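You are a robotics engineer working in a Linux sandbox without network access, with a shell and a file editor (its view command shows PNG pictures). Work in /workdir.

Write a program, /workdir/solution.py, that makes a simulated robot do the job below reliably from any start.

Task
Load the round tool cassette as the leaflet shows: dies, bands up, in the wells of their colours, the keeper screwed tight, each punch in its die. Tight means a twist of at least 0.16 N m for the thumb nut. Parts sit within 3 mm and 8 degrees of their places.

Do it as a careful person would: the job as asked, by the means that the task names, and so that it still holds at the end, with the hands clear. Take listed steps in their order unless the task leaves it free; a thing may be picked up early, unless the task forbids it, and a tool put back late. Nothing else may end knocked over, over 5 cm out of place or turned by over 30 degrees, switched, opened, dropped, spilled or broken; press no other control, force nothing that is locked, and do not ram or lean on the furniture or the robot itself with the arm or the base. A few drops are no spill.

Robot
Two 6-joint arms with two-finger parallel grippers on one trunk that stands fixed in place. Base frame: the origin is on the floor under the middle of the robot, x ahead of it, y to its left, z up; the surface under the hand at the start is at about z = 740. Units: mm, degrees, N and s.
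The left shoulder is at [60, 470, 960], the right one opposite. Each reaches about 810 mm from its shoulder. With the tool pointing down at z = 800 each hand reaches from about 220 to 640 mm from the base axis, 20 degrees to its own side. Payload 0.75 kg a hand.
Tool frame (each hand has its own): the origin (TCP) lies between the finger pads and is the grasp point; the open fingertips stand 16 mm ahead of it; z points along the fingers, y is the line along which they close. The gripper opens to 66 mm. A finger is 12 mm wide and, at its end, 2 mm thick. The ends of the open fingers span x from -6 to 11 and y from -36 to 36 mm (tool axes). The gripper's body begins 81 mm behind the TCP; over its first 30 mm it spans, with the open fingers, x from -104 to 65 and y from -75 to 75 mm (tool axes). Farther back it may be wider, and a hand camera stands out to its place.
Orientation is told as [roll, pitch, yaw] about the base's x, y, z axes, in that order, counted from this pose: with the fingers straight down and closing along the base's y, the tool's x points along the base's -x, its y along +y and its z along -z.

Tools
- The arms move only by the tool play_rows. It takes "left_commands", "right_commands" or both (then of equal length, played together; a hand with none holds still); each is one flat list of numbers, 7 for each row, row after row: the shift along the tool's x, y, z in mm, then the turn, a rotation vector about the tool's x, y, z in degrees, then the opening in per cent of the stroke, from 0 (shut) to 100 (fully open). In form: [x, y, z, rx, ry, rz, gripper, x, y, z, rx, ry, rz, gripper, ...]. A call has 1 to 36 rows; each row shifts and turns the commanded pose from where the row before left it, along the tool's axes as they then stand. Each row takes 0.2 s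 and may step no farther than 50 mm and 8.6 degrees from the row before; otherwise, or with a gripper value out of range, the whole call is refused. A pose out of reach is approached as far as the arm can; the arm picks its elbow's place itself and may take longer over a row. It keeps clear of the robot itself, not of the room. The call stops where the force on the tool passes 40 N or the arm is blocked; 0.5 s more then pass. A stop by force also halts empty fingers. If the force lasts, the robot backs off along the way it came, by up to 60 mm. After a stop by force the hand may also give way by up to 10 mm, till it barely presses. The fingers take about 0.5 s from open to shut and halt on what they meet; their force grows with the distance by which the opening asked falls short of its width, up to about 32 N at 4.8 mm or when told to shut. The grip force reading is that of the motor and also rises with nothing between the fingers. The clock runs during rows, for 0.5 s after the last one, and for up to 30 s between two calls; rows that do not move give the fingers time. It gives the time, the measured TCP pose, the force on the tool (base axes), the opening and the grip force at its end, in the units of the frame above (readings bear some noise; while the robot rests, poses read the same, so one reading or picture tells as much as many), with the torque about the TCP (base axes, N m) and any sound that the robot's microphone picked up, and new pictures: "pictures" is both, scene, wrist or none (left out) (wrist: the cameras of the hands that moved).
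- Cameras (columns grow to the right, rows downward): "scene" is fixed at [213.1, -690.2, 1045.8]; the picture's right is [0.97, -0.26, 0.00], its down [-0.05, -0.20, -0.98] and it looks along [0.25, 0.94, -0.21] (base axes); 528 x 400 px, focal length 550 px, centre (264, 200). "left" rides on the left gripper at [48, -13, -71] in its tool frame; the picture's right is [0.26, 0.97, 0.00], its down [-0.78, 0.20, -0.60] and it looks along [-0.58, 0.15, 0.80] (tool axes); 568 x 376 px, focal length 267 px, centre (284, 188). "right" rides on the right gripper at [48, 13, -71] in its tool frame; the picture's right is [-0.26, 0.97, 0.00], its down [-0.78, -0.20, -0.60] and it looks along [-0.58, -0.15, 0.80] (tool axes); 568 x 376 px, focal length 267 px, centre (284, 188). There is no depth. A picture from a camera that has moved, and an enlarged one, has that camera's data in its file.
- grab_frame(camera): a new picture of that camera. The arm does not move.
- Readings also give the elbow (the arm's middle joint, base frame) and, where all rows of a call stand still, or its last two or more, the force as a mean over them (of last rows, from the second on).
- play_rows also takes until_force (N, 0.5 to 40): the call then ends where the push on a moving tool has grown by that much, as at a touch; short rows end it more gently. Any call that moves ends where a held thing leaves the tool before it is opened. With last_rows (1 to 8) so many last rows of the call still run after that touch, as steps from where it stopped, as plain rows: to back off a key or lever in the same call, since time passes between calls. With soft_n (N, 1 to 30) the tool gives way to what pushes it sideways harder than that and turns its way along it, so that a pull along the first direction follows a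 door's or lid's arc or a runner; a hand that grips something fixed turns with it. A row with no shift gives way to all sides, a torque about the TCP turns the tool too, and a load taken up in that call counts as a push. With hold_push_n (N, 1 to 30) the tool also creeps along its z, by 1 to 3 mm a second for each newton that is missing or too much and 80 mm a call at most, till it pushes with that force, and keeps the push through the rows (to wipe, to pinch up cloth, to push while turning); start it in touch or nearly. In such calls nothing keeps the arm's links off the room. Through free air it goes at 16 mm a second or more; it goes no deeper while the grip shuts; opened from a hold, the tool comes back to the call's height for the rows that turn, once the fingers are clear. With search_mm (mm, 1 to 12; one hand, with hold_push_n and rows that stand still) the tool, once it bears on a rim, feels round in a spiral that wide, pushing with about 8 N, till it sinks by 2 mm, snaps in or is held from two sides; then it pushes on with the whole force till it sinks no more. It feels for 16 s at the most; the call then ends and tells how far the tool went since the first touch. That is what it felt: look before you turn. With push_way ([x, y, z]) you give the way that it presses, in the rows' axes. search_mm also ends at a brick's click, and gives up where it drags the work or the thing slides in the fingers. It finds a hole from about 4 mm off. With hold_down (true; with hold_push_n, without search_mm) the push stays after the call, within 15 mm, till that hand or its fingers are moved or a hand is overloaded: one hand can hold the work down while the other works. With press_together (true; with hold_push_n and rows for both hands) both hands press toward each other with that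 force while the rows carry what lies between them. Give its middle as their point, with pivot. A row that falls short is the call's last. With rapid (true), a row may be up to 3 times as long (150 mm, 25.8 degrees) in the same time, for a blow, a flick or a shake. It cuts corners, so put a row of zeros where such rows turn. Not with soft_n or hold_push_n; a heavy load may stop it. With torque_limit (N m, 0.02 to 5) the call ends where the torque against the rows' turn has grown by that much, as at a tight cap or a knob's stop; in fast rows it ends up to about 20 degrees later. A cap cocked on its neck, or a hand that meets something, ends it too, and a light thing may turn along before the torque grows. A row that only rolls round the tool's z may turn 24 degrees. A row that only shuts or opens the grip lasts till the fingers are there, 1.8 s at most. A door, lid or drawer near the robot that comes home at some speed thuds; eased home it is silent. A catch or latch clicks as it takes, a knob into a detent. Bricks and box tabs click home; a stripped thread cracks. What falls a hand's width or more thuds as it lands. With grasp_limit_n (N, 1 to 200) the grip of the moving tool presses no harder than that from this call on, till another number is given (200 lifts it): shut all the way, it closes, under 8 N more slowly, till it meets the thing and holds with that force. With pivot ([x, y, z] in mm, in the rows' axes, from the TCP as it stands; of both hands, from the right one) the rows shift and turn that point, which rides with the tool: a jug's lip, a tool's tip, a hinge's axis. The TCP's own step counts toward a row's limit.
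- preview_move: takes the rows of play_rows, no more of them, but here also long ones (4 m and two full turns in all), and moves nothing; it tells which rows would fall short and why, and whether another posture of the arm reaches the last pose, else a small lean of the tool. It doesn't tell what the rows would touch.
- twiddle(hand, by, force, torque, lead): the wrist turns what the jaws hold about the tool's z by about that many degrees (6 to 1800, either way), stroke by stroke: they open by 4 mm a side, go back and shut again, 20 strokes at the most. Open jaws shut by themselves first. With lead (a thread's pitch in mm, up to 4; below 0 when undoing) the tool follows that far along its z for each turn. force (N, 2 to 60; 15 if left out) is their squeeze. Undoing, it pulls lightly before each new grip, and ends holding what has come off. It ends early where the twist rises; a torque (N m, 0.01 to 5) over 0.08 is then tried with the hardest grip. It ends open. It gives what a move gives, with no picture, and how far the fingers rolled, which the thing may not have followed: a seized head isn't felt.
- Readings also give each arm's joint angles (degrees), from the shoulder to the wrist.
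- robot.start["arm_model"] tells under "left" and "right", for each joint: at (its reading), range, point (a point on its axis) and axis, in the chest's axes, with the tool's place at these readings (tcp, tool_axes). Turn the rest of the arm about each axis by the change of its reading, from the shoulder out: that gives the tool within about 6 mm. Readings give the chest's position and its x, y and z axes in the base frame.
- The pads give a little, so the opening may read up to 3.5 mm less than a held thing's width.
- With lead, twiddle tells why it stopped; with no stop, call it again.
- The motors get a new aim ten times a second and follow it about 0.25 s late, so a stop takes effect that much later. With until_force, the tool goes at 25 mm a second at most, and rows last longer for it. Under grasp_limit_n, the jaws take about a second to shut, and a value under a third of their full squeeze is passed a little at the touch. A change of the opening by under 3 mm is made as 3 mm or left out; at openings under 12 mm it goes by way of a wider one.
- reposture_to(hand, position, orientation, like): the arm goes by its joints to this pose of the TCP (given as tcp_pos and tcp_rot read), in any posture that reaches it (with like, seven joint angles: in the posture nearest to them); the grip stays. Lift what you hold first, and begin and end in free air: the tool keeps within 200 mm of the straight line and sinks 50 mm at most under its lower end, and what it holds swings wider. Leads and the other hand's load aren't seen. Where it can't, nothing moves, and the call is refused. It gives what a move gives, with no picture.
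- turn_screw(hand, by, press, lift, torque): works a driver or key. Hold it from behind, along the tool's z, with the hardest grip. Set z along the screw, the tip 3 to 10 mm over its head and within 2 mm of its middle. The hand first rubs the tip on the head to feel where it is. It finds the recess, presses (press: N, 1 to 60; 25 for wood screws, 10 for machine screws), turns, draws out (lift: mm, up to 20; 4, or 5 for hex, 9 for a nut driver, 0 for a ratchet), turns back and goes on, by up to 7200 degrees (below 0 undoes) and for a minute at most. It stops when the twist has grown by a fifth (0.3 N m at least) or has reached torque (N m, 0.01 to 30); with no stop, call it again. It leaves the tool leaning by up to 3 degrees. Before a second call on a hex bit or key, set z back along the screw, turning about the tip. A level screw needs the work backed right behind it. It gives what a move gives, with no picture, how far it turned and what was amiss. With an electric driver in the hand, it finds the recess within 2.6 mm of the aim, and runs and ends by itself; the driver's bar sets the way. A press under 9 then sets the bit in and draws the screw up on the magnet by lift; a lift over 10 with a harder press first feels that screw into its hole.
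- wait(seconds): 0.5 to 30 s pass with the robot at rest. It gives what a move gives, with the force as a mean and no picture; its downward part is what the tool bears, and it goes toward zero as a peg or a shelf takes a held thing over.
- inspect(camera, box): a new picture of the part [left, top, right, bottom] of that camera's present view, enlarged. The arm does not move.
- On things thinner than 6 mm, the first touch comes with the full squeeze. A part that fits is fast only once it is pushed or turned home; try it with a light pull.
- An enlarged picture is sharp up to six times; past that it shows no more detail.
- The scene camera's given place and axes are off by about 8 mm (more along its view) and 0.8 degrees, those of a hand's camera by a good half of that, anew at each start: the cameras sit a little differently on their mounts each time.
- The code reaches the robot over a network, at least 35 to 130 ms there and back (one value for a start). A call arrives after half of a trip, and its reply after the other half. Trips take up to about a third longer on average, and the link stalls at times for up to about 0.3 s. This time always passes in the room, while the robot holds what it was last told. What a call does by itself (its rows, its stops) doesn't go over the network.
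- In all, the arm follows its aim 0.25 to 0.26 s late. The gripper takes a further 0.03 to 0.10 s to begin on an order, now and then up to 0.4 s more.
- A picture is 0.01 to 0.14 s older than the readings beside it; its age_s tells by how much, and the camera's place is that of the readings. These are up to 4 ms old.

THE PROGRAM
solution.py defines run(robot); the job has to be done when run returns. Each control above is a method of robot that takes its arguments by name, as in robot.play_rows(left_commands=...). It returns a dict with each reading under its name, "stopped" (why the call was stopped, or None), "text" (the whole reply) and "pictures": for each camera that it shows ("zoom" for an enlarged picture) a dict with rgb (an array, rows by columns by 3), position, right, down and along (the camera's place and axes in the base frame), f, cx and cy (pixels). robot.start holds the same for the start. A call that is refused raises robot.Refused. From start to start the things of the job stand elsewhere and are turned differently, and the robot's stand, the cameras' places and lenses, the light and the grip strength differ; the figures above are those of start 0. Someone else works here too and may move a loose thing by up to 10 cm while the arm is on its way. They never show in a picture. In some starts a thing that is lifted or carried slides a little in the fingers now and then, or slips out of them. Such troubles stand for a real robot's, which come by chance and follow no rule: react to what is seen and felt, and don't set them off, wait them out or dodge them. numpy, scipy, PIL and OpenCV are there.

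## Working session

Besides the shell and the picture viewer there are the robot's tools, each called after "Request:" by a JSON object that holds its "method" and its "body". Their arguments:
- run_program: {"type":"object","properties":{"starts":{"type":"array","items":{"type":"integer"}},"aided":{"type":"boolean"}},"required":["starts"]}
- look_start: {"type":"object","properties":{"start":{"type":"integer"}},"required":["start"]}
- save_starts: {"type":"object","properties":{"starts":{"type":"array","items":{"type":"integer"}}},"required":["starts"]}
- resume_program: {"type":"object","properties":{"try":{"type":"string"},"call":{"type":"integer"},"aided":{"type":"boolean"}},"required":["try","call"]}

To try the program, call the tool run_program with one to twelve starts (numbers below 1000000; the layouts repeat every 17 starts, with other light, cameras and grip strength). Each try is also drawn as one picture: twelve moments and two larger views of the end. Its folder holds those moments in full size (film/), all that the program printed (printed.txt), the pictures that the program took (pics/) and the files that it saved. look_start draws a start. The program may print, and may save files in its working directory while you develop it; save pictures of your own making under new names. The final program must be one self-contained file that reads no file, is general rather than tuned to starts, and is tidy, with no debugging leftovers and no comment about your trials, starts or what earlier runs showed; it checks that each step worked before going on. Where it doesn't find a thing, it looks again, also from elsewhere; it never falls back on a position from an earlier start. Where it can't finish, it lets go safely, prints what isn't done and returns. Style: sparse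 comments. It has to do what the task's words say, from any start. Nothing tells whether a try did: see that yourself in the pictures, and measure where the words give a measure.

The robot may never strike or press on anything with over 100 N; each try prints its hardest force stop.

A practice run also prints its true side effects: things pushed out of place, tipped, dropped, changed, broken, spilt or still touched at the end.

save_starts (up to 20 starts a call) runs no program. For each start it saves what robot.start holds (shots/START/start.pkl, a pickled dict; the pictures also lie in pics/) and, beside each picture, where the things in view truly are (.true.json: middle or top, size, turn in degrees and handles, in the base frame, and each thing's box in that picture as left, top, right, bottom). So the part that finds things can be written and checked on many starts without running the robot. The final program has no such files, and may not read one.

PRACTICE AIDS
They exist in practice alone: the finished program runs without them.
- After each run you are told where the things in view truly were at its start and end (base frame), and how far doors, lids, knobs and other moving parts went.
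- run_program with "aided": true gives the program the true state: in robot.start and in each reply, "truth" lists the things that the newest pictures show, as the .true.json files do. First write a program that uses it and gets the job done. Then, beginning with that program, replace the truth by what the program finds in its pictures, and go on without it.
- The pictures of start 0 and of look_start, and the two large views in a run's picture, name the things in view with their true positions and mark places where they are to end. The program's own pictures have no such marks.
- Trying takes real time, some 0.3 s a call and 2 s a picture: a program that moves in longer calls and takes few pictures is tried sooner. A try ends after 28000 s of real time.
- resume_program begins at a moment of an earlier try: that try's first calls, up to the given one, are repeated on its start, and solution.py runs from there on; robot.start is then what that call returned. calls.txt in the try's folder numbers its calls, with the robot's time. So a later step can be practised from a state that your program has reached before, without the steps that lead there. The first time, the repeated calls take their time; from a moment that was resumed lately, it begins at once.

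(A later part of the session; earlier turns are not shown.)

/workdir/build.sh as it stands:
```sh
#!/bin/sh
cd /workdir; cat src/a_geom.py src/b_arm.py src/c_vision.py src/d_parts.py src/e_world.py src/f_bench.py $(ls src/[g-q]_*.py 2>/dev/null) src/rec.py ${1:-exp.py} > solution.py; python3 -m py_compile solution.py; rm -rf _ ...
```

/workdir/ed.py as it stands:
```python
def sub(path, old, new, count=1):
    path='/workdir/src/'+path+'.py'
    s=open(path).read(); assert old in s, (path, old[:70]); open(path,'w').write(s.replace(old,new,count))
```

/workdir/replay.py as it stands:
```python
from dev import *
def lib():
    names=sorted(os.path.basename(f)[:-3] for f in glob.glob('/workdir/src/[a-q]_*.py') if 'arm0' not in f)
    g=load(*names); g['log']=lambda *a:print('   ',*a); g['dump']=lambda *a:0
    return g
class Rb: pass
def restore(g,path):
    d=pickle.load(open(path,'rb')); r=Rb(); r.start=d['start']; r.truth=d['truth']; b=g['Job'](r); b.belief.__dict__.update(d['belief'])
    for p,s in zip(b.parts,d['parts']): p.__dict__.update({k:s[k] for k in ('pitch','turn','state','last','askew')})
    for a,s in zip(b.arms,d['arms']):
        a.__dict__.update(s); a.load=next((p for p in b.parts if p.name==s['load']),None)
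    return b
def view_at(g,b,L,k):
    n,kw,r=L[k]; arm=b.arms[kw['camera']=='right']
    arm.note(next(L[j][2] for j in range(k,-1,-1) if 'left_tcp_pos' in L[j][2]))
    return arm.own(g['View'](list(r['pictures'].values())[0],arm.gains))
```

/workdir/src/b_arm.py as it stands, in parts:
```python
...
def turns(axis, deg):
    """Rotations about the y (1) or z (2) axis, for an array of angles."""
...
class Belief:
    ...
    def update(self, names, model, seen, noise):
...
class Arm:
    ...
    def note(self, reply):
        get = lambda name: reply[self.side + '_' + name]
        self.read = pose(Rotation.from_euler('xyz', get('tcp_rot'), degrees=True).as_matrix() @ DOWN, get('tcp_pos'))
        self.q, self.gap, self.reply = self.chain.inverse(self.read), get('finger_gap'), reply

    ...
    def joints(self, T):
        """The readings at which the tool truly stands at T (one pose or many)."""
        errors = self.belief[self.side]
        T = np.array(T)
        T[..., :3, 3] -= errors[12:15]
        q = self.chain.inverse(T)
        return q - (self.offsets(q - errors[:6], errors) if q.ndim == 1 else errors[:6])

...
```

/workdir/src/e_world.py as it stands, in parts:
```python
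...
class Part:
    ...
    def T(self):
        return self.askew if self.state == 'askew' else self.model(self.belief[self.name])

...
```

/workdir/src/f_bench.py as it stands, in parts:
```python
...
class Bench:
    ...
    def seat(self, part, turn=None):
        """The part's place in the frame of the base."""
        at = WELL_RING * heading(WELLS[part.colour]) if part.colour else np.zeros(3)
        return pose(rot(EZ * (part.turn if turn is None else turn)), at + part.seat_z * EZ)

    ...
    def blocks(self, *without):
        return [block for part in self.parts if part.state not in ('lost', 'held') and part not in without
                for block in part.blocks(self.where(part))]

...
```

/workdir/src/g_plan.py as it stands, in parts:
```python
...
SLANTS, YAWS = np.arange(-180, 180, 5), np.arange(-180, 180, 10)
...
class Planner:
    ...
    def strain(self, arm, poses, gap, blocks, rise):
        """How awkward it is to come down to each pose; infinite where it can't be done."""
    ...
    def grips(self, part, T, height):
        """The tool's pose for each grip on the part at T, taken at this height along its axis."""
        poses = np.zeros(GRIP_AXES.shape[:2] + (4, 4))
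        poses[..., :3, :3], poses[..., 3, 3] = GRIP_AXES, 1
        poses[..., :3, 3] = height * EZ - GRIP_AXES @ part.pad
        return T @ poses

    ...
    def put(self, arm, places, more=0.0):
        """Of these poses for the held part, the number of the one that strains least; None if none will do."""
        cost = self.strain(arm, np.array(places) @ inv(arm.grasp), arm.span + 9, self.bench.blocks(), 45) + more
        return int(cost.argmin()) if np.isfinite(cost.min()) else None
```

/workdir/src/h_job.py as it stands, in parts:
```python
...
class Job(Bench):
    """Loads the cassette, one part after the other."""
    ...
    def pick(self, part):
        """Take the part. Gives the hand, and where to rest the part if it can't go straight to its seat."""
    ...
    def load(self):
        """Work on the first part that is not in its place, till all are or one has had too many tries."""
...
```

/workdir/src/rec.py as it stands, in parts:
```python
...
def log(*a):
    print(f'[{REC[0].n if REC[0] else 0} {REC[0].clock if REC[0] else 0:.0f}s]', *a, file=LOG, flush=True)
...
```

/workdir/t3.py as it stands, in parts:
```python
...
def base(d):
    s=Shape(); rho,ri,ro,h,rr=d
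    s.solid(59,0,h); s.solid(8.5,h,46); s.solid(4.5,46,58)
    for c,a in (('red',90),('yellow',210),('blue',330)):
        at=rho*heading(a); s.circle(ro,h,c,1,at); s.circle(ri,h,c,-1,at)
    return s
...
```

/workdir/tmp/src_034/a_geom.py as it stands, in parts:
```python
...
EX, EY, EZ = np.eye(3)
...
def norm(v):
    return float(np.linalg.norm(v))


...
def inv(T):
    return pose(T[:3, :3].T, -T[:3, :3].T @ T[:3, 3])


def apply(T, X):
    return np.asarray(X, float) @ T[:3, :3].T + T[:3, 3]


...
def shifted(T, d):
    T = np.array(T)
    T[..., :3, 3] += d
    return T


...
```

View /workdir/tmp/m.png

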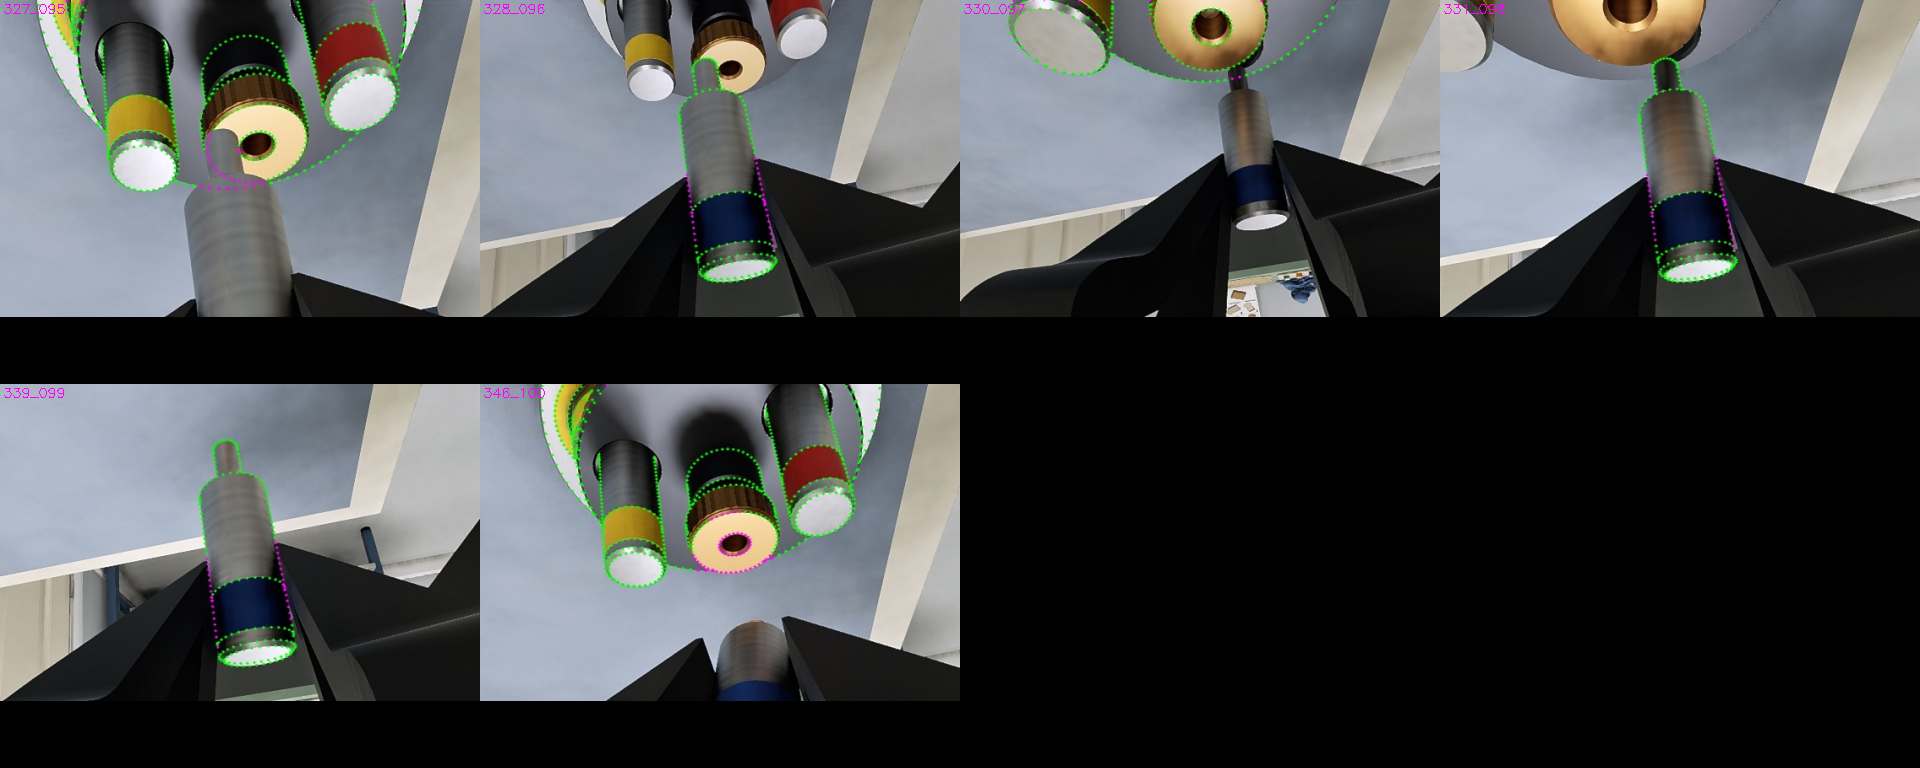

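```bash
cd /workdir && cat > t53.py <<'EOF'
from replay import *
g=lib(); globals().update(g)
import collections
def rd(run):
    with open(run+'/log.pkl','rb') as f:
        while True:
            try: yield pickle.load(f)
            except Exception: return
rows=[]
for run in sorted(glob.glob('runs/03[89]*')):
    it=rd(run); r=Rb(); r.start=next(it)[2]
    for p in r.start['pictures'].values(): p['rgb']=cv2.imdecode(p['rgb'],1)
    b=Job(r)
    for k,(n,kw,rep) in enumerate(it,1):
        if n!='play_rows': continue
        arm=b.arms['right_commands' in kw]; arm.note(rep); F=np.array(rep[arm.side+'_force'])
        rows.append((run[5:],k,arm.q[2],arm.q[2]+0,norm(F),bool(rep['stopped'] and 'force' in rep['stopped']),arm.read[2,3]))
        if run.endswith('322') and 328<k<346: print(k,arm.q.round(),F)
R=np.array([x[2:] for x in rows],float)
for lo in range(10,60,4):
    m=(R[:,0]>=lo)&(R[:,0]<lo+4)
    if m.any(): print(lo,m.sum(),np.percentile(R[m,2],[50,90,100]).round(),R[m,3].sum(), collections.Counter(x[0][4:] for x,y in zip(rows,m) if y).most_common(4) if lo<30 else '')
EOF
python3 t53.py
```

```text
329 [ 60.  74.  24.  21.  53. -44.] [5.3 7.1 3.9]
332 [ 60.  75.  24.  21.  52. -45.] [-18.1 -27.7   2. ]
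333 [ 60.  75.  23.  21.  54. -44.] [-2.3 -2.9 -9.6]
334 [ 60.  76.  22.  21.  54. -44.] [-2.  -3.5  1.9]
335 [ 60.  76.  23.  21.  52. -45.] [16.8 29.4 -2.5]
336 [ 60.  75.  24.  22.  51. -45.] [-15.5 -28.8   2.3]
337 [ 60.  76.  23.  21.  52. -45.] [-14.9 -26.8   3. ]
338 [ 60.  76.   9.  19.  64. -39.] [-3.  -5.   0.9]
340 [ 59.  70.  25.  22.  58. -45.] [ -9.6 -16.1   1.6]
342 [ 59.  75.  18.  19.  66. -41.] [5.7 7.7 1.7]
344 [ 58.  71.  21.  19.  70. -41.] [-17.2 -28.5  -2.7]
345 [ 56.  54.  55.  27.  45. -55.] [14.3 22.4 -4.6]
14 1 [10. 10. 10.] 1.0 [('start322', 1)]
18 2 [21. 31. 33.] 1.0 [('start322', 2)]
22 12 [15. 33. 34.] 1.0 [('start322', 9), ('start311', 2), ('start1000', 1)]
26 13 [24. 31. 35.] 0.0 [('start1000', 4), ('start322', 3), ('start302', 2), ('start315', 2)]
30 49 [20. 29. 35.] 0.0 
34 212 [13. 26. 35.] 0.0 
38 412 [11. 24. 32.] 0.0 
42 366 [10. 25. 32.] 0.0 
46 576 [ 9. 22. 30.] 0.0 
50 541 [ 9. 21. 27.] 0.0 
54 394 [ 9. 22. 30.] 0.0 
58 263 [ 9. 19. 27.] 0.0 
```

```bash
cd /workdir && python3 - <<'EOF'
from ed import sub
sub('g_plan','''            terms = [lean / 28, np.minimum(lean, 0) / 25, T[:, 2, 1] / 0.1, np.maximum(48 - q[:, 2], 0) / 14, q[:, 3] / 55,
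                     np.maximum(32 - q[:, 4], 0) / 10, q[:, 5] / 130, np.maximum(0.2 - room, 0) / 0.09]
''','''            terms = [lean / 28, np.minimum(lean, 0) / 25, T[:, 2, 1] / 0.1, np.maximum(0.2 - room, 0) / 0.09,
                     np.maximum(48 - q[:, 2], 0) / 14, np.maximum(34 - q[:, 2], 0) / 4,
                     q[:, 3] / 55, np.maximum(32 - q[:, 4], 0) / 10, q[:, 5] / 130]
''')
EOF
./build.sh; (for k in "0 1 2 3 4 5 6 7" "8 9 10 11 12 13 14 15 16"; do python3 t13.py $k & done; wait) 2>&1 | sort -n
```

```text
0 rdi:l2.1/-10 ydi:l0.0/0 bdi:l0.3/5 kke:l2.2/15 nnu:r5.5/-15R0 ypu:l1.9/15 rpu:l0.0/0 bpu:r4.7/30 14.9
1 rdi:l0.1/0 ydi:l3.2/15 bdi:l0.0/0 kke:l0.0/0 nnu:r2.6/0R0 ypu:l0.4/5 rpu:r6.1/0R0 bpu:l0.4/10 13.1
2 rdi:l0.2/0 ydi:l0.0/0 bdi:l0.2/0 kke:l0.7/10 nnu:l0.0/0 ypu:l2.4/20 rpu:l1.0/15 bpu:r4.5/30 12.1
3 rdi:l0.3/0 ydi:l0.1/0 bdi:l0.1/0 kke:l1.6/10 nnu:l4.8/-15R0 ypu:l0.4/0 rpu:r6.2/0R0 bpu:r6.1/0R0 11.8
4 rdi:l1.2/15 ydi:l0.0/0 bdi:l0.1/0 kke:l1.1/10 nnu:l0.0/0 ypu:r6.3/5R0 rpu:l1.3/15 bpu:l1.0/-5 13.6
5 rdi:l2.5/15 ydi:l1.9/20 bdi:r2.9/25 kke:r6.1/0R0 TOW[-23.  19.]left nnu:l0.4/0 ypu:r31.3/40R90 rpu:l6.0/35 bpu:l0.6/10 16.9
6 rdi:l2.9/20 ydi:l0.1/0 bdi:l3.1/25 kke:l3.7/20 nnu:l0.9/0 ypu:l0.1/0 rpu:l1.2/15 bpu:r3.3/25 11.1
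7 rdi:l0.1/0 ydi:l0.0/0 bdi:l0.3/0 kke:l1.2/10 nnu:l0.0/0 ypu:l0.7/10 rpu:l0.1/5 bpu:l2.8/20 12.9
8 rdi:l0.2/0 ydi:l0.5/5 bdi:l0.2/0 kke:r0.9/10 nnu:l0.2/0 ypu:r7.1/15 rpu:l0.1/0 bpu:r1.5/20 13.3
9 rdi:l0.3/0 ydi:l2.8/25 bdi:l4.3/20 kke:r0.0/0 nnu:r0.2/0 ypu:l7.4/15 rpu:r6.0/35 bpu:l1.1/15 15.8
10 rdi:l0.1/0 ydi:l0.3/5 bdi:l0.4/10 kke:r2.5/0R0 nnu:r3.7/10R0 ypu:l5.7/30 rpu:l1.9/15 bpu:l0.1/5 13.9
11 rdi:l0.1/0 ydi:l0.3/0 bdi:l0.1/0 kke:l4.7/20 nnu:l3.9/10R0 ypu:r13.1/40R0 rpu:r3.1/25 bpu:l0.0/0 14.1
12 rdi:l0.4/5 ydi:l1.3/-5 bdi:l0.0/0 kke:r2.6/0R0 nnu:l0.1/0 ypu:l2.0/10 rpu:l0.4/10 bpu:r7.4/20R0 12.9
13 rdi:l1.4/20 ydi:l4.6/30 bdi:l2.5/15 kke:r4.8/5R0 TOW[-54.  45.]left nnu:l0.5/0 ypu:l3.7/20 rpu:r7.4/20R0 bpu:r6.2/0R0 17.1
14 rdi:l0.1/0 ydi:l2.3/20 bdi:l8.6/35 kke:r2.5/0R0 nnu:r2.5/0R0 ypu:r7.7/20R0 rpu:l2.2/20 bpu:r16.1/-30R0 14.8
15 rdi:l0.3/5 ydi:l2.0/15 bdi:l0.1/0 kke:r0.7/5 nnu:r12.4/20R0 ypu:r4.6/25 rpu:r1.5/20 bpu:r0.9/10 13.6
16 rdi:l0.9/10 ydi:l0.0/0 bdi:l0.0/0 kke:l10.7/35 nnu:l2.8/10R0 ypu:r6.3/0R0 rpu:r1.7/20 bpu:r6.5/35 15.5
```

```bash
cd /workdir && cat > t54.py <<'EOF'
from replay import *
g=lib(); globals().update(g)
for n in (314,325):
    b=restore(g,f'runs/039_start322/state_{n}.pkl'); arm=b.arms[1]; p=b.punches['blue']; P=b.planner
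    print(b.belief['right'])
    if n==314:
        T=b.base.T@b.seat(p,0.0); G=P.grips(p,T,p.hold); c=P.strain(arm,G,27,b.blocks(p),60)
        for s in (25,30,35,40,45):
            i=list(SLANTS).index(s); j=c[i].argmin(); print(s,c[i,j].round(1),arm.joints(G[i,j]),arm.joints(G[i,j][None]))
        P.pick(p)
    else:
        print(arm.grasp, apply(inv(arm.grasp),p.pad)); t=b.turns(p); k=P.put(arm,[shifted(b.base.T@b.seat(p,a),1.5*EZ) for a in t]); T=b.base.T@b.seat(p,t[k])@inv(arm.grasp)
        print(arm.joints(T),arm.joints(shifted(T,16*EZ)),P.strain(arm,T[None],27,b.blocks(),45))
EOF
python3 t54.py
```

```text
[-1.07  0.35 -0.23  1.25  2.89  1.53 -1.13  0.05 -3.15  0.01 -0.14  0.08  0.36  0.62 -1.41  0.    0.04  0.03 -0.01  0.04  0.  ]
25 inf [ 71.45  87.2    0.38 -22.34 103.97 120.25] [[ 71.45  86.77   0.23 -22.33 104.   120.25]]
30 5.7 [65.55 73.13 29.22 -0.96 45.49 -2.1 ] [[65.55 72.6  28.98 -0.96 45.41 -2.1 ]]
35 3.0 [ 63.5   69.56  38.25  10.11  36.24 -20.68] [[ 63.5   69.03  38.    10.11  36.15 -20.68]]
40 3.9 [65.53 66.15 47.3  -0.61 24.42 -2.45] [[65.53 65.62 47.05 -0.61 24.32 -2.45]]
45 5.7 [ 58.13  70.18  41.65  42.25  36.25 -66.68] [[ 58.13  69.66  41.4   42.24  36.2  -66.68]]Traceback (most recent call last):
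  File "/workdir/t54.py", line 10, in <module>
    P.pick(p)
    ~~~~~~^^^
  File "lib", line 1481, in pick
Blocked: no hand can bring the blue punch to its place
```

```bash
cd /workdir && sed -i 's/P=b.planner$/P=b.planner; b.wall=632/' t54.py && python3 t54.py | tail -8
```

```text
45 5.7 [ 58.13  70.18  41.65  42.25  36.25 -66.68] [[ 58.13  69.66  41.4   42.24  36.2  -66.68]]
    plan blue punch right cost 6.2 lean 35 yaw 43 open 40.0 rest None
[-1.07  0.25 -0.11  1.22  2.71  1.56 -1.14  0.07 -3.06  0.02 -0.14  0.08  0.49  0.92 -0.56  0.    0.03  0.01 -0.02 -0.02  0.  ]
[[-0.65 -0.52 -0.55 25.74]
 [-0.63  0.78  0.   -0.19]
 [ 0.43  0.35 -0.83 46.43]
 [ 0.    0.    0.    1.  ]] [-0.87 -0.6  42.93]
[ 60.18  76.09  25.4   22.1   50.08 -46.11] [ 60.18  74.83  24.82  21.57  51.77 -45.22] [9.88]
```

```bash
cd /workdir && python3 - <<'EOF'
from ed import sub
sub('g_plan','''    def put(self, arm, places, more=0.0):''','''    def put(self, arm, places, more=0.0, limit=np.inf):''')
sub('g_plan','''        return int(cost.argmin()) if np.isfinite(cost.min()) else None''','''        log('put', round(cost.min(), 1), limit)
        return int(cost.argmin()) if cost.min() < limit else None''')
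sub('h_job','''        best_of = lambda turns: self.planner.put(arm, [shifted(seat(turn), (part.drop + 1.5) * EZ) for turn in turns])
''','''        best_of = lambda turns: self.planner.put(arm, [shifted(seat(turn), (part.drop + 1.5) * EZ) for turn in turns],
                                                 limit=part.relay_cost + 3)
''')
EOF
./build.sh
```

```text
(no output)
```

Request:
{"method": "run_program", "body": {"starts": [321,322,331,332,333,334,335,336,337,338,339,340], "aided": true}}

```text
start 321: the program ran to its end; ended at 586 s after 393 calls; force stops 0; side effects: none; picture: runs/040_start321/film.png
truly, at the start (base frame, mm): cassette base middle [370.0, 24.0, 769.0], turned 180.0 degrees; red upsetting die middle [290.0, 220.0, 753.0], turned -17.0 degrees; red upsetting punch middle [580.0, -121.0, 771.0], turned 52.0 degrees; yellow hexagon die middle [516.0, 46.0, 753.0], turned -30.0 degrees; yellow hexagon punch middle [525.0, -16.0, 771.0], turned 1.0 degrees; blue piercing die middle [516.0, 284.0, 753.0], turned -103.0 degrees; blue piercing punch middle [344.0, -99.0, 771.0], turned 70.0 degrees; keeper disc middle [383.0, -251.0, 748.0], turned 128.0 degrees; thumb nut middle [577.0, -178.0, 748.0], turned -46.0 degrees; punch stand middle [510.0, -135.0, 752.0], turned -90.0 degrees; carbide segment middle [410.0, -387.0, 754.0], turned -110.0 degrees; carbide segment middle [345.0, -387.0, 754.0], turned 110.0 degrees; carbide segment middle [475.0, -387.0, 754.0], turned 40.0 degrees; carbide segment middle [410.0, -445.0, 754.0], turned 10.0 degrees; carbide segment middle [345.0, -445.0, 754.0], turned -10.0 degrees; carbide segment middle [475.0, -445.0, 754.0], turned 175.0 degrees
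truly, at the end (base frame, mm): cassette base middle [361.0, 23.0, 769.0], turned 170.0 degrees; red upsetting die middle [355.0, -10.0, 759.0], turned 11.0 degrees; red upsetting punch middle [355.0, -10.0, 787.0], turned 61.0 degrees; yellow hexagon die middle [392.0, 34.0, 759.0], turned -99.0 degrees; yellow hexagon punch middle [392.0, 34.0, 787.0], turned 21.0 degrees; blue piercing die middle [335.0, 43.0, 759.0], turned -117.0 degrees; blue piercing punch middle [335.0, 43.0, 787.0], turned 141.0 degrees; keeper disc middle [361.0, 22.0, 780.0], turned 171.0 degrees; thumb nut middle [361.0, 23.0, 797.0], turned 31.0 degrees; carbide segment middle [345.0, -445.0, 754.0], turned -10.0 degrees; carbide segment middle [345.0, -387.0, 754.0], turned 110.0 degrees; carbide segment middle [410.0, -445.0, 754.0], turned 10.0 degrees; carbide segment middle [410.0, -387.0, 754.0], turned -110.0 degrees; flanged casing middle [415.0, -570.0, 757.0], turned -90.0 degrees; carbide segment middle [475.0, -445.0, 754.0], turned 175.0 degrees; carbide segment middle [475.0, -387.0, 754.0], turned 40.0 degrees
the red die is not where it was
the nut has slid off the stud
The wrist reads a twist of 0.33 N m at the nut.
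The cassette is loaded.

start 322: the program ran to its end; ended at 610 s after 376 calls; force stops 0; side effects: none; picture: runs/040_start322/film.png
truly, at the start (base frame, mm): cassette base middle [361.0, 120.0, 769.0], turned 127.0 degrees; red upsetting die middle [512.0, 88.0, 753.0], turned -78.0 degrees; red upsetting punch middle [378.0, -91.0, 771.0], turned -14.0 degrees; yellow hexagon die middle [301.0, 263.0, 753.0], turned -73.0 degrees; yellow hexagon punch middle [527.0, -226.0, 771.0], turned -14.0 degrees; blue piercing die middle [486.0, 280.0, 753.0], turned 0.0 degrees; blue piercing punch middle [618.0, -88.0, 771.0], turned 4.0 degrees; keeper disc middle [615.0, 64.0, 748.0], turned 80.0 degrees; thumb nut middle [408.0, -1.0, 748.0], turned 136.0 degrees; carbide segment middle [395.0, -337.0, 754.0], turned 110.0 degrees; carbide segment middle [460.0, -337.0, 754.0], turned -110.0 degrees; punch stand middle [560.0, -85.0, 752.0], turned -90.0 degrees; carbide segment middle [395.0, -395.0, 754.0], turned -10.0 degrees; carbide segment middle [525.0, -337.0, 754.0], turned 40.0 degrees; carbide segment middle [525.0, -395.0, 754.0], turned 175.0 degrees
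truly, at the end (base frame, mm): cassette base middle [359.0, 122.0, 769.0], turned 125.0 degrees; red upsetting die middle [332.0, 104.0, 759.0], turned 10.0 degrees; red upsetting punch middle [332.0, 104.0, 787.0], turned -27.0 degrees; yellow hexagon die middle [389.0, 108.0, 759.0], turned -86.0 degrees; yellow hexagon punch middle [389.0, 108.0, 787.0], turned 34.0 degrees; blue piercing die middle [357.0, 155.0, 759.0], turned -17.0 degrees; blue piercing punch middle [357.0, 156.0, 787.0], turned 24.0 degrees; keeper disc middle [359.0, 122.0, 780.0], turned 126.0 degrees; thumb nut middle [359.0, 122.0, 797.0], turned 147.0 degrees; carbide segment middle [395.0, -395.0, 754.0], turned -10.0 degrees; carbide segment middle [395.0, -337.0, 754.0], turned 110.0 degrees; carbide segment middle [460.0, -395.0, 754.0], turned 10.0 degrees; carbide segment middle [460.0, -337.0, 754.0], turned -110.0 degrees; flanged casing middle [465.0, -520.0, 757.0], turned -90.0 degrees; carbide segment middle [525.0, -395.0, 754.0], turned 175.0 degrees; carbide segment middle [525.0, -337.0, 754.0], turned 40.0 degrees
the red die is not where it was
The wrist reads a twist of 0.33 N m at the nut.
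The cassette is loaded.

start 331: the program ran to its end; ended at 502 s after 326 calls; force stops 0; side effects: none; picture: runs/040_start331/film.png
truly, at the start (base frame, mm): cassette base middle [383.0, 29.0, 769.0], turned 94.0 degrees; red upsetting die middle [511.0, 175.0, 753.0], turned -127.0 degrees; red upsetting punch middle [423.0, 154.0, 771.0], turned 45.0 degrees; yellow hexagon die middle [519.0, 271.0, 753.0], turned 125.0 degrees; yellow hexagon punch middle [587.0, -174.0, 771.0], turned -79.0 degrees; blue piercing die middle [349.0, 282.0, 753.0], turned 101.0 degrees; blue piercing punch middle [595.0, -216.0, 771.0], turned -73.0 degrees; keeper disc middle [353.0, -139.0, 748.0], turned -177.0 degrees; thumb nut middle [257.0, -57.0, 748.0], turned -54.0 degrees; punch stand middle [510.0, -85.0, 752.0], turned -90.0 degrees; carbide segment middle [345.0, -337.0, 754.0], turned 110.0 degrees; carbide segment middle [410.0, -337.0, 754.0], turned -110.0 degrees; carbide segment middle [475.0, -337.0, 754.0], turned 40.0 degrees; carbide segment middle [410.0, -395.0, 754.0], turned 10.0 degrees; carbide segment middle [345.0, -395.0, 754.0], turned -10.0 degrees; carbide segment middle [475.0, -395.0, 754.0], turned 175.0 degrees
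truly, at the end (base frame, mm): cassette base middle [381.0, 31.0, 769.0], turned 92.0 degrees; red upsetting die middle [349.0, 30.0, 759.0], turned -96.0 degrees; red upsetting punch middle [349.0, 30.0, 787.0], turned 55.0 degrees; yellow hexagon die middle [399.0, 4.0, 759.0], turned 122.0 degrees; yellow hexagon punch middle [399.0, 4.0, 787.0], turned -58.0 degrees; blue piercing punch middle [397.0, 61.0, 787.0], turned -60.0 degrees; keeper disc middle [381.0, 31.0, 780.0], turned -149.0 degrees; thumb nut middle [381.0, 31.0, 797.0], turned -53.0 degrees; carbide segment middle [345.0, -395.0, 754.0], turned -10.0 degrees; carbide segment middle [345.0, -337.0, 754.0], turned 110.0 degrees; carbide segment middle [410.0, -395.0, 754.0], turned 10.0 degrees; flanged casing middle [415.0, -520.0, 757.0], turned -90.0 degrees; carbide segment middle [410.0, -337.0, 754.0], turned -110.0 degrees; carbide segment middle [475.0, -395.0, 754.0], turned 175.0 degrees; carbide segment middle [475.0, -337.0, 754.0], turned 40.0 degrees; clamp ring middle [415.0, -645.0, 748.0], turned -70.0 degrees
The wrist reads a twist of 0.32 N m at the nut.
The cassette is loaded.

start 332: the program ran to its end; ended at 6257 s after 2205 calls; force stops 0; side effects: none; picture: runs/040_start332/film.png
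truly, at the start (base frame, mm): cassette base middle [350.0, -37.0, 769.0], turned 36.0 degrees; red upsetting die middle [511.0, 141.0, 753.0], turned 86.0 degrees; red upsetting punch middle [572.0, -12.0, 771.0], turned -165.0 degrees; yellow hexagon die middle [576.0, 137.0, 753.0], turned 60.0 degrees; yellow hexagon punch middle [450.0, 149.0, 771.0], turned 113.0 degrees; blue piercing die middle [516.0, 10.0, 753.0], turned 107.0 degrees; blue piercing punch middle [459.0, 47.0, 771.0], turned 166.0 degrees; keeper disc middle [311.0, -214.0, 748.0], turned -103.0 degrees; thumb nut middle [511.0, -345.0, 748.0], turned 149.0 degrees; punch stand middle [510.0, -185.0, 752.0], turned -90.0 degrees; carbide segment middle [345.0, -437.0, 754.0], turned 110.0 degrees; carbide segment middle [410.0, -437.0, 754.0], turned -110.0 degrees
truly, at the end (base frame, mm): cassette base middle [320.0, 4.0, 769.0], turned 31.0 degrees; red upsetting die middle [303.0, 32.0, 759.0], turned 81.0 degrees; red upsetting punch middle [572.0, -12.0, 771.0], turned -165.0 degrees; yellow hexagon die middle [304.0, -25.0, 759.0], turned -2.0 degrees; yellow hexagon punch middle [450.0, 149.0, 771.0], turned 113.0 degrees; blue piercing die middle [353.0, 4.0, 759.0], turned 141.0 degrees; blue piercing punch middle [459.0, 47.0, 771.0], turned 166.0 degrees; keeper disc middle [320.0, 4.0, 780.0], turned -92.0 degrees; thumb nut middle [321.0, 3.0, 797.0], turned 0.0 degrees; carbide segment middle [345.0, -437.0, 754.0], turned 110.0 degrees; carbide segment middle [345.0, -495.0, 754.0], turned -10.0 degrees; carbide segment middle [410.0, -437.0, 754.0], turned -110.0 degrees; carbide segment middle [410.0, -495.0, 754.0], turned 10.0 degrees; carbide segment middle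 [475.0, -437.0, 754.0], turned 40.0 degrees; carbide segment middle [475.0, -495.0, 754.0], turned 175.0 degrees; flanged casing middle [415.0, -620.0, 757.0], turned -90.0 degrees
the nut has slid off the stud
the nut has slid off the stud
the nut has slid off the stud
the nut has slid off the stud
the nut is not seen on the stud
the base is not where it was
Not done: nut, yellow punch, red punch, blue punch

start 333: the program ran to its end; ended at 501 s after 309 calls; force stops 0; side effects: none; picture: runs/040_start333/film.png
truly, at the start (base frame, mm): cassette base middle [349.0, 143.0, 769.0], turned -10.0 degrees; red upsetting die middle [416.0, 282.0, 753.0], turned -108.0 degrees; red upsetting punch middle [582.0, 161.0, 771.0], turned 6.0 degrees; yellow hexagon die middle [499.0, 262.0, 753.0], turned 17.0 degrees; yellow hexagon punch middle [646.0, 129.0, 771.0], turned 156.0 degrees; blue piercing die middle [520.0, 109.0, 753.0], turned 134.0 degrees; blue piercing punch middle [455.0, 63.0, 771.0], turned 49.0 degrees; keeper disc middle [349.0, -121.0, 748.0], turned 104.0 degrees; thumb nut middle [456.0, -18.0, 748.0], turned -76.0 degrees; carbide segment middle [395.0, -287.0, 754.0], turned 110.0 degrees; carbide segment middle [460.0, -287.0, 754.0], turned -110.0 degrees; punch stand middle [560.0, -35.0, 752.0], turned -90.0 degrees; carbide segment middle [395.0, -345.0, 754.0], turned -10.0 degrees; carbide segment middle [525.0, -287.0, 754.0], turned 40.0 degrees; carbide segment middle [460.0, -345.0, 754.0], turned 10.0 degrees
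truly, at the end (base frame, mm): cassette base middle [345.0, 146.0, 769.0], turned -14.0 degrees; red upsetting die middle [353.0, 178.0, 759.0], turned -155.0 degrees; red upsetting punch middle [353.0, 178.0, 787.0], turned -7.0 degrees; yellow hexagon die middle [313.0, 137.0, 759.0], turned 75.0 degrees; yellow hexagon punch middle [313.0, 137.0, 787.0], turned 15.0 degrees; blue piercing die middle [368.0, 123.0, 759.0], turned 138.0 degrees; blue piercing punch middle [368.0, 123.0, 787.0], turned 48.0 degrees; keeper disc middle [345.0, 146.0, 780.0], turned 106.0 degrees; thumb nut middle [345.0, 146.0, 797.0], turned -58.0 degrees; carbide segment middle [395.0, -345.0, 754.0], turned -10.0 degrees; carbide segment middle [395.0, -287.0, 754.0], turned 110.0 degrees; flanged casing middle [465.0, -470.0, 757.0], turned -90.0 degrees; carbide segment middle [460.0, -345.0, 754.0], turned 10.0 degrees; carbide segment middle [460.0, -287.0, 754.0], turned -110.0 degrees; clamp ring middle [465.0, -595.0, 748.0], turned -70.0 degrees; carbide segment middle [525.0, -345.0, 754.0], turned 175.0 degrees
The wrist reads a twist of 0.31 N m at the nut.
The cassette is loaded.

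start 334: the program ran to its end; ended at 578 s after 378 calls; force stops 0; side effects: none; picture: runs/040_start334/film.png
truly, at the start (base frame, mm): cassette base middle [443.0, 100.0, 769.0], turned -175.0 degrees; red upsetting die middle [436.0, 248.0, 753.0], turned -88.0 degrees; red upsetting punch middle [495.0, -57.0, 771.0], turned -49.0 degrees; yellow hexagon die middle [329.0, 236.0, 753.0], turned -61.0 degrees; yellow hexagon punch middle [627.0, -57.0, 771.0], turned -33.0 degrees; blue piercing die middle [509.0, 260.0, 753.0], turned 14.0 degrees; blue piercing punch middle [290.0, 40.0, 771.0], turned -135.0 degrees; keeper disc middle [590.0, 94.0, 748.0], turned -97.0 degrees; thumb nut middle [420.0, -26.0, 748.0], turned -10.0 degrees; carbide segment middle [395.0, -337.0, 754.0], turned 110.0 degrees; carbide segment middle [460.0, -337.0, 754.0], turned -110.0 degrees; punch stand middle [560.0, -85.0, 752.0], turned -90.0 degrees; carbide segment middle [395.0, -395.0, 754.0], turned -10.0 degrees; carbide segment middle [525.0, -337.0, 754.0], turned 40.0 degrees; carbide segment middle [460.0, -395.0, 754.0], turned 10.0 degrees; carbide segment middle [525.0, -395.0, 754.0], turned 175.0 degrees
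truly, at the end (base frame, mm): cassette base middle [438.0, 103.0, 769.0], turned -179.0 degrees; red upsetting die middle [439.0, 71.0, 759.0], turned -113.0 degrees; red upsetting punch middle [439.0, 71.0, 787.0], turned -36.0 degrees; yellow hexagon die middle [466.0, 121.0, 759.0], turned -28.0 degrees; yellow hexagon punch middle [466.0, 121.0, 787.0], turned 152.0 degrees; blue piercing die middle [410.0, 119.0, 759.0], turned 23.0 degrees; blue piercing punch middle [409.0, 119.0, 787.0], turned -115.0 degrees; keeper disc middle [438.0, 103.0, 780.0], turned -58.0 degrees; thumb nut middle [438.0, 103.0, 797.0], turned -48.0 degrees; carbide segment middle [395.0, -395.0, 754.0], turned -10.0 degrees; carbide segment middle [395.0, -337.0, 754.0], turned 110.0 degrees; carbide segment middle [460.0, -395.0, 754.0], turned 10.0 degrees; flanged casing middle [465.0, -520.0, 757.0], turned -90.0 degrees; carbide segment middle [460.0, -337.0, 754.0], turned -110.0 degrees; carbide segment middle [525.0, -395.0, 754.0], turned 175.0 degrees; carbide segment middle [525.0, -337.0, 754.0], turned 40.0 degrees
The wrist reads a twist of 0.34 N m at the nut.
The cassette is loaded.

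start 335: the program ran to its end; ended at 711 s after 490 calls; force stops 0; side effects: none; picture: runs/040_start335/film.png
truly, at the start (base frame, mm): cassette base middle [521.0, 158.0, 769.0], turned -175.0 degrees; red upsetting die middle [481.0, 354.0, 753.0], turned 165.0 degrees; red upsetting punch middle [315.0, 84.0, 771.0], turned -38.0 degrees; yellow hexagon die middle [389.0, 182.0, 753.0], turned 53.0 degrees; yellow hexagon punch middle [428.0, -5.0, 771.0], turned 31.0 degrees; blue piercing die middle [279.0, 145.0, 753.0], turned -46.0 degrees; blue piercing punch middle [573.0, -96.0, 771.0], turned 89.0 degrees; keeper disc middle [306.0, -117.0, 748.0], turned 124.0 degrees; thumb nut middle [376.0, 78.0, 748.0], turned 36.0 degrees; carbide segment middle [345.0, -287.0, 754.0], turned 110.0 degrees; punch stand middle [510.0, -35.0, 752.0], turned -90.0 degrees; carbide segment middle [410.0, -287.0, 754.0], turned -110.0 degrees; carbide segment middle [475.0, -287.0, 754.0], turned 40.0 degrees; carbide segment middle [345.0, -345.0, 754.0], turned -10.0 degrees; carbide segment middle [410.0, -345.0, 754.0], turned 10.0 degrees; carbide segment middle [475.0, -345.0, 754.0], turned 175.0 degrees
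truly, at the end (base frame, mm): cassette base middle [519.0, 159.0, 769.0], turned -177.0 degrees; red upsetting punch middle [521.0, 126.0, 787.0], turned -36.0 degrees; yellow hexagon die middle [546.0, 177.0, 759.0], turned -27.0 degrees; yellow hexagon punch middle [546.0, 177.0, 787.0], turned 92.0 degrees; blue piercing die middle [489.0, 173.0, 759.0], turned -23.0 degrees; blue piercing punch middle [489.0, 173.0, 787.0], turned 119.0 degrees; keeper disc middle [519.0, 159.0, 780.0], turned -177.0 degrees; thumb nut middle [519.0, 159.0, 797.0], turned 41.0 degrees; carbide segment middle [345.0, -345.0, 754.0], turned -10.0 degrees; flanged casing middle [415.0, -470.0, 757.0], turned -90.0 degrees; carbide segment middle [345.0, -287.0, 754.0], turned 110.0 degrees; carbide segment middle [410.0, -345.0, 754.0], turned 10.0 degrees; carbide segment middle [410.0, -287.0, 754.0], turned -110.0 degrees; clamp ring middle [415.0, -595.0, 748.0], turned -70.0 degrees; carbide segment middle [475.0, -345.0, 754.0], turned 175.0 degrees; carbide segment middle [475.0, -287.0, 754.0], turned 40.0 degrees
The wrist reads a twist of 0.30 N m at the nut.
The cassette is loaded.

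start 336: the program ran to its end; ended at 614 s after 400 calls; force stops 0; side effects: none; picture: runs/040_start336/film.png
truly, at the start (base frame, mm): cassette base middle [555.0, 68.0, 769.0], turned 110.0 degrees; red upsetting die middle [406.0, 63.0, 753.0], turned -155.0 degrees; red upsetting punch middle [565.0, -253.0, 771.0], turned -66.0 degrees; yellow hexagon die middle [290.0, 74.0, 753.0], turned 132.0 degrees; yellow hexagon punch middle [367.0, -102.0, 771.0], turned -19.0 degrees; blue piercing die middle [350.0, 300.0, 753.0], turned -161.0 degrees; blue piercing punch middle [498.0, -173.0, 771.0], turned -111.0 degrees; keeper disc middle [366.0, -192.0, 748.0], turned -173.0 degrees; thumb nut middle [372.0, 202.0, 748.0], turned 122.0 degrees; punch stand middle [560.0, -135.0, 752.0], turned -90.0 degrees; carbide segment middle [395.0, -387.0, 754.0], turned 110.0 degrees; carbide segment middle [460.0, -387.0, 754.0], turned -110.0 degrees; carbide segment middle [525.0, -387.0, 754.0], turned 40.0 degrees; carbide segment middle [395.0, -445.0, 754.0], turned -10.0 degrees; carbide segment middle [460.0, -445.0, 754.0], turned 10.0 degrees; carbide segment middle [525.0, -445.0, 754.0], turned 175.0 degrees
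truly, at the end (base frame, mm): cassette base middle [508.0, 108.0, 769.0], turned 106.0 degrees; red upsetting die middle [477.0, 99.0, 759.0], turned -128.0 degrees; red upsetting punch middle [477.0, 99.0, 787.0], turned -14.0 degrees; yellow hexagon die middle [532.0, 85.0, 759.0], turned -104.0 degrees; yellow hexagon punch middle [532.0, 85.0, 787.0], turned 16.0 degrees; blue piercing die middle [516.0, 140.0, 759.0], turned 82.0 degrees; blue piercing punch middle [517.0, 140.0, 787.0], turned -101.0 degrees; keeper disc middle [508.0, 109.0, 780.0], turned -134.0 degrees; thumb nut middle [508.0, 108.0, 797.0], turned 111.0 degrees; carbide segment middle [395.0, -445.0, 754.0], turned -10.0 degrees; carbide segment middle [395.0, -387.0, 754.0], turned 110.0 degrees; carbide segment middle [460.0, -445.0, 754.0], turned 10.0 degrees; carbide segment middle [460.0, -387.0, 754.0], turned -110.0 degrees; flanged casing middle [465.0, -570.0, 757.0], turned -90.0 degrees; carbide segment middle [525.0, -445.0, 754.0], turned 175.0 degrees; carbide segment middle [525.0, -387.0, 754.0], turned 40.0 degrees
The wrist reads a twist of 0.32 N m at the nut.
The cassette is loaded.

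start 337: the program ran to its end; ended at 729 s after 480 calls; force stops 0; side effects: none; picture: runs/040_start337/film.png
truly, at the start (base frame, mm): cassette base middle [430.0, 64.0, 769.0], turned 97.0 degrees; red upsetting die middle [303.0, 124.0, 753.0], turned 157.0 degrees; red upsetting punch middle [552.0, 54.0, 771.0], turned 16.0 degrees; yellow hexagon die middle [549.0, 212.0, 753.0], turned 72.0 degrees; yellow hexagon punch middle [583.0, -121.0, 771.0], turned -61.0 degrees; blue piercing die middle [606.0, 46.0, 753.0], turned -172.0 degrees; blue piercing punch middle [457.0, -135.0, 749.0], turned -117.0 degrees; keeper disc middle [344.0, -105.0, 748.0], turned -121.0 degrees; thumb nut middle [454.0, -249.0, 748.0], turned 77.0 degrees; punch stand middle [515.0, -129.0, 752.0], turned -96.0 degrees; carbide segment middle [345.0, -387.0, 754.0], turned 110.0 degrees; carbide segment middle [410.0, -387.0, 754.0], turned -110.0 degrees; carbide segment middle [475.0, -387.0, 754.0], turned 40.0 degrees; carbide segment middle [345.0, -445.0, 754.0], turned -10.0 degrees; carbide segment middle [410.0, -445.0, 754.0], turned 10.0 degrees; carbide segment middle [475.0, -445.0, 754.0], turned 175.0 degrees
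truly, at the end (base frame, mm): cassette base middle [431.0, 64.0, 769.0], turned 97.0 degrees; red upsetting die middle [398.0, 60.0, 759.0], turned -163.0 degrees; red upsetting punch middle [398.0, 60.0, 787.0], turned 41.0 degrees; yellow hexagon die middle [451.0, 37.0, 759.0], turned 68.0 degrees; yellow hexagon punch middle [451.0, 37.0, 787.0], turned -50.0 degrees; blue piercing die middle [444.0, 95.0, 759.0], turned 129.0 degrees; blue piercing punch middle [444.0, 94.0, 787.0], turned 64.0 degrees; keeper disc middle [431.0, 64.0, 780.0], turned -143.0 degrees; thumb nut middle [431.0, 64.0, 797.0], turned 92.0 degrees; carbide segment middle [345.0, -445.0, 754.0], turned -10.0 degrees; carbide segment middle [345.0, -387.0, 754.0], turned 110.0 degrees; carbide segment middle [410.0, -445.0, 754.0], turned 10.0 degrees; carbide segment middle [410.0, -387.0, 754.0], turned -110.0 degrees; flanged casing middle [415.0, -570.0, 757.0], turned -90.0 degrees; carbide segment middle [475.0, -445.0, 754.0], turned 175.0 degrees; carbide segment middle [475.0, -387.0, 754.0], turned 40.0 degrees
left hand: stopped in row 10 (left hand): the held thing left the tool; the commanded pose is now the measured one
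left hand: stopped in row 5 (left hand): the held thing left the tool; the commanded pose is now the measured one
the nut is not where it was
The wrist reads a twist of 0.33 N m at the nut.
right hand: stopped in row 5 (right hand): the held thing left the tool; the commanded pose is now the measured one
right hand: stopped in row 5 (right hand): the held thing left the tool; the commanded pose is now the measured one
The cassette is loaded.

start 338: the program ran to its end; ended at 574 s after 379 calls; force stops 0; side effects: none; picture: runs/040_start338/film.png
truly, at the start (base frame, mm): cassette base middle [370.0, 25.0, 769.0], turned 180.0 degrees; red upsetting die middle [290.0, 220.0, 753.0], turned -16.0 degrees; red upsetting punch middle [580.0, -121.0, 771.0], turned 52.0 degrees; yellow hexagon die middle [516.0, 46.0, 753.0], turned -30.0 degrees; yellow hexagon punch middle [525.0, -16.0, 771.0], turned 1.0 degrees; blue piercing die middle [516.0, 284.0, 753.0], turned -103.0 degrees; blue piercing punch middle [344.0, -99.0, 771.0], turned 70.0 degrees; keeper disc middle [383.0, -251.0, 748.0], turned 128.0 degrees; thumb nut middle [577.0, -178.0, 748.0], turned -46.0 degrees; carbide segment middle [345.0, -387.0, 754.0], turned 110.0 degrees; carbide segment middle [410.0, -387.0, 754.0], turned -110.0 degrees; punch stand middle [510.0, -135.0, 752.0], turned -90.0 degrees; carbide segment middle [475.0, -387.0, 754.0], turned 40.0 degrees; carbide segment middle [345.0, -445.0, 754.0], turned -10.0 degrees; carbide segment middle [410.0, -445.0, 754.0], turned 10.0 degrees; carbide segment middle [475.0, -445.0, 754.0], turned 175.0 degrees
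truly, at the end (base frame, mm): cassette base middle [368.0, 16.0, 769.0], turned 174.0 degrees; red upsetting die middle [364.0, -16.0, 759.0], turned -24.0 degrees; red upsetting punch middle [364.0, -16.0, 787.0], turned 63.0 degrees; yellow hexagon die middle [398.0, 30.0, 759.0], turned -95.0 degrees; yellow hexagon punch middle [398.0, 30.0, 787.0], turned -34.0 degrees; blue piercing die middle [341.0, 36.0, 759.0], turned -97.0 degrees; blue piercing punch middle [341.0, 36.0, 787.0], turned 31.0 degrees; keeper disc middle [368.0, 17.0, 780.0], turned 173.0 degrees; thumb nut middle [368.0, 16.0, 797.0], turned 19.0 degrees; carbide segment middle [345.0, -445.0, 754.0], turned -10.0 degrees; carbide segment middle [345.0, -387.0, 754.0], turned 110.0 degrees; carbide segment middle [410.0, -445.0, 754.0], turned 10.0 degrees; carbide segment middle [410.0, -387.0, 754.0], turned -110.0 degrees; flanged casing middle [415.0, -570.0, 757.0], turned -90.0 degrees; carbide segment middle [475.0, -445.0, 754.0], turned 175.0 degrees; carbide segment middle [475.0, -387.0, 754.0], turned 40.0 degrees
The wrist reads a twist of 0.32 N m at the nut.
The cassette is loaded.

start 339: the program ran to its end; ended at 548 s after 357 calls; force stops 0; side effects: none; picture: runs/040_start339/film.png
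truly, at the start (base frame, mm): cassette base middle [361.0, 120.0, 769.0], turned 127.0 degrees; red upsetting die middle [512.0, 88.0, 753.0], turned -78.0 degrees; red upsetting punch middle [378.0, -91.0, 771.0], turned -14.0 degrees; yellow hexagon die middle [301.0, 263.0, 753.0], turned -73.0 degrees; yellow hexagon punch middle [527.0, -226.0, 771.0], turned -14.0 degrees; blue piercing die middle [486.0, 280.0, 753.0], turned 0.0 degrees; blue piercing punch middle [618.0, -88.0, 771.0], turned 4.0 degrees; keeper disc middle [615.0, 64.0, 748.0], turned 80.0 degrees; thumb nut middle [408.0, -1.0, 748.0], turned 136.0 degrees; carbide segment middle [395.0, -337.0, 754.0], turned 110.0 degrees; carbide segment middle [460.0, -337.0, 754.0], turned -110.0 degrees; punch stand middle [560.0, -85.0, 752.0], turned -90.0 degrees; carbide segment middle [395.0, -395.0, 754.0], turned -10.0 degrees
truly, at the end (base frame, mm): cassette base middle [361.0, 119.0, 769.0], turned 128.0 degrees; red upsetting die middle [335.0, 99.0, 759.0], turned -31.0 degrees; red upsetting punch middle [335.0, 99.0, 787.0], turned 32.0 degrees; yellow hexagon die middle [392.0, 106.0, 759.0], turned -83.0 degrees; yellow hexagon punch middle [392.0, 106.0, 787.0], turned 37.0 degrees; blue piercing die middle [357.0, 152.0, 759.0], turned -21.0 degrees; blue piercing punch middle [357.0, 153.0, 787.0], turned 47.0 degrees; keeper disc middle [361.0, 119.0, 780.0], turned 127.0 degrees; thumb nut middle [361.0, 119.0, 797.0], turned 159.0 degrees; carbide segment middle [395.0, -395.0, 754.0], turned -10.0 degrees; carbide segment middle [395.0, -337.0, 754.0], turned 110.0 degrees; carbide segment middle [460.0, -395.0, 754.0], turned 10.0 degrees; flanged casing middle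 [465.0, -520.0, 757.0], turned -90.0 degrees; carbide segment middle [460.0, -337.0, 754.0], turned -110.0 degrees; carbide segment middle [525.0, -395.0, 754.0], turned 175.0 degrees; carbide segment middle [525.0, -337.0, 754.0], turned 40.0 degrees
The wrist reads a twist of 0.32 N m at the nut.
The cassette is loaded.

start 340: the program ran to its end; ended at 521 s after 334 calls; force stops 0; side effects: none; picture: runs/040_start340/film.png
truly, at the start (base frame, mm): cassette base middle [383.0, 162.0, 769.0], turned -79.0 degrees; red upsetting die middle [601.0, 350.0, 753.0], turned -82.0 degrees; red upsetting punch middle [398.0, 34.0, 771.0], turned -154.0 degrees; yellow hexagon die middle [434.0, 295.0, 753.0], turned 125.0 degrees; yellow hexagon punch middle [566.0, 153.0, 771.0], turned -117.0 degrees; blue piercing die middle [502.0, 150.0, 753.0], turned -172.0 degrees; blue piercing punch middle [492.0, -163.0, 771.0], turned 17.0 degrees; keeper disc middle [351.0, -77.0, 748.0], turned -176.0 degrees; thumb nut middle [580.0, -153.0, 748.0], turned 156.0 degrees; punch stand middle [510.0, -35.0, 752.0], turned -90.0 degrees; carbide segment middle [345.0, -287.0, 754.0], turned 110.0 degrees; carbide segment middle [410.0, -287.0, 754.0], turned -110.0 degrees; carbide segment middle [345.0, -345.0, 754.0], turned -10.0 degrees; carbide segment middle [410.0, -345.0, 754.0], turned 10.0 degrees; carbide segment middle [475.0, -345.0, 754.0], turned 175.0 degrees
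truly, at the end (base frame, mm): cassette base middle [381.0, 163.0, 769.0], turned -79.0 degrees; red upsetting punch middle [414.0, 168.0, 787.0], turned -122.0 degrees; yellow hexagon die middle [360.0, 188.0, 759.0], turned 129.0 degrees; yellow hexagon punch middle [360.0, 188.0, 787.0], turned -111.0 degrees; blue piercing die middle [371.0, 132.0, 759.0], turned 159.0 degrees; blue piercing punch middle [371.0, 132.0, 787.0], turned 75.0 degrees; keeper disc middle [381.0, 163.0, 780.0], turned 160.0 degrees; thumb nut middle [381.0, 163.0, 797.0], turned 139.0 degrees; carbide segment middle [345.0, -345.0, 754.0], turned -10.0 degrees; flanged casing middle [415.0, -470.0, 757.0], turned -90.0 degrees; carbide segment middle [345.0, -287.0, 754.0], turned 110.0 degrees; clamp ring middle [415.0, -595.0, 748.0], turned -70.0 degrees; carbide segment middle [475.0, -345.0, 754.0], turned 175.0 degrees
left hand: stopped in row 5 (left hand): the held thing left the tool; the commanded pose is now the measured one
The wrist reads a twist of 0.32 N m at the nut.
The cassette is loaded.
```

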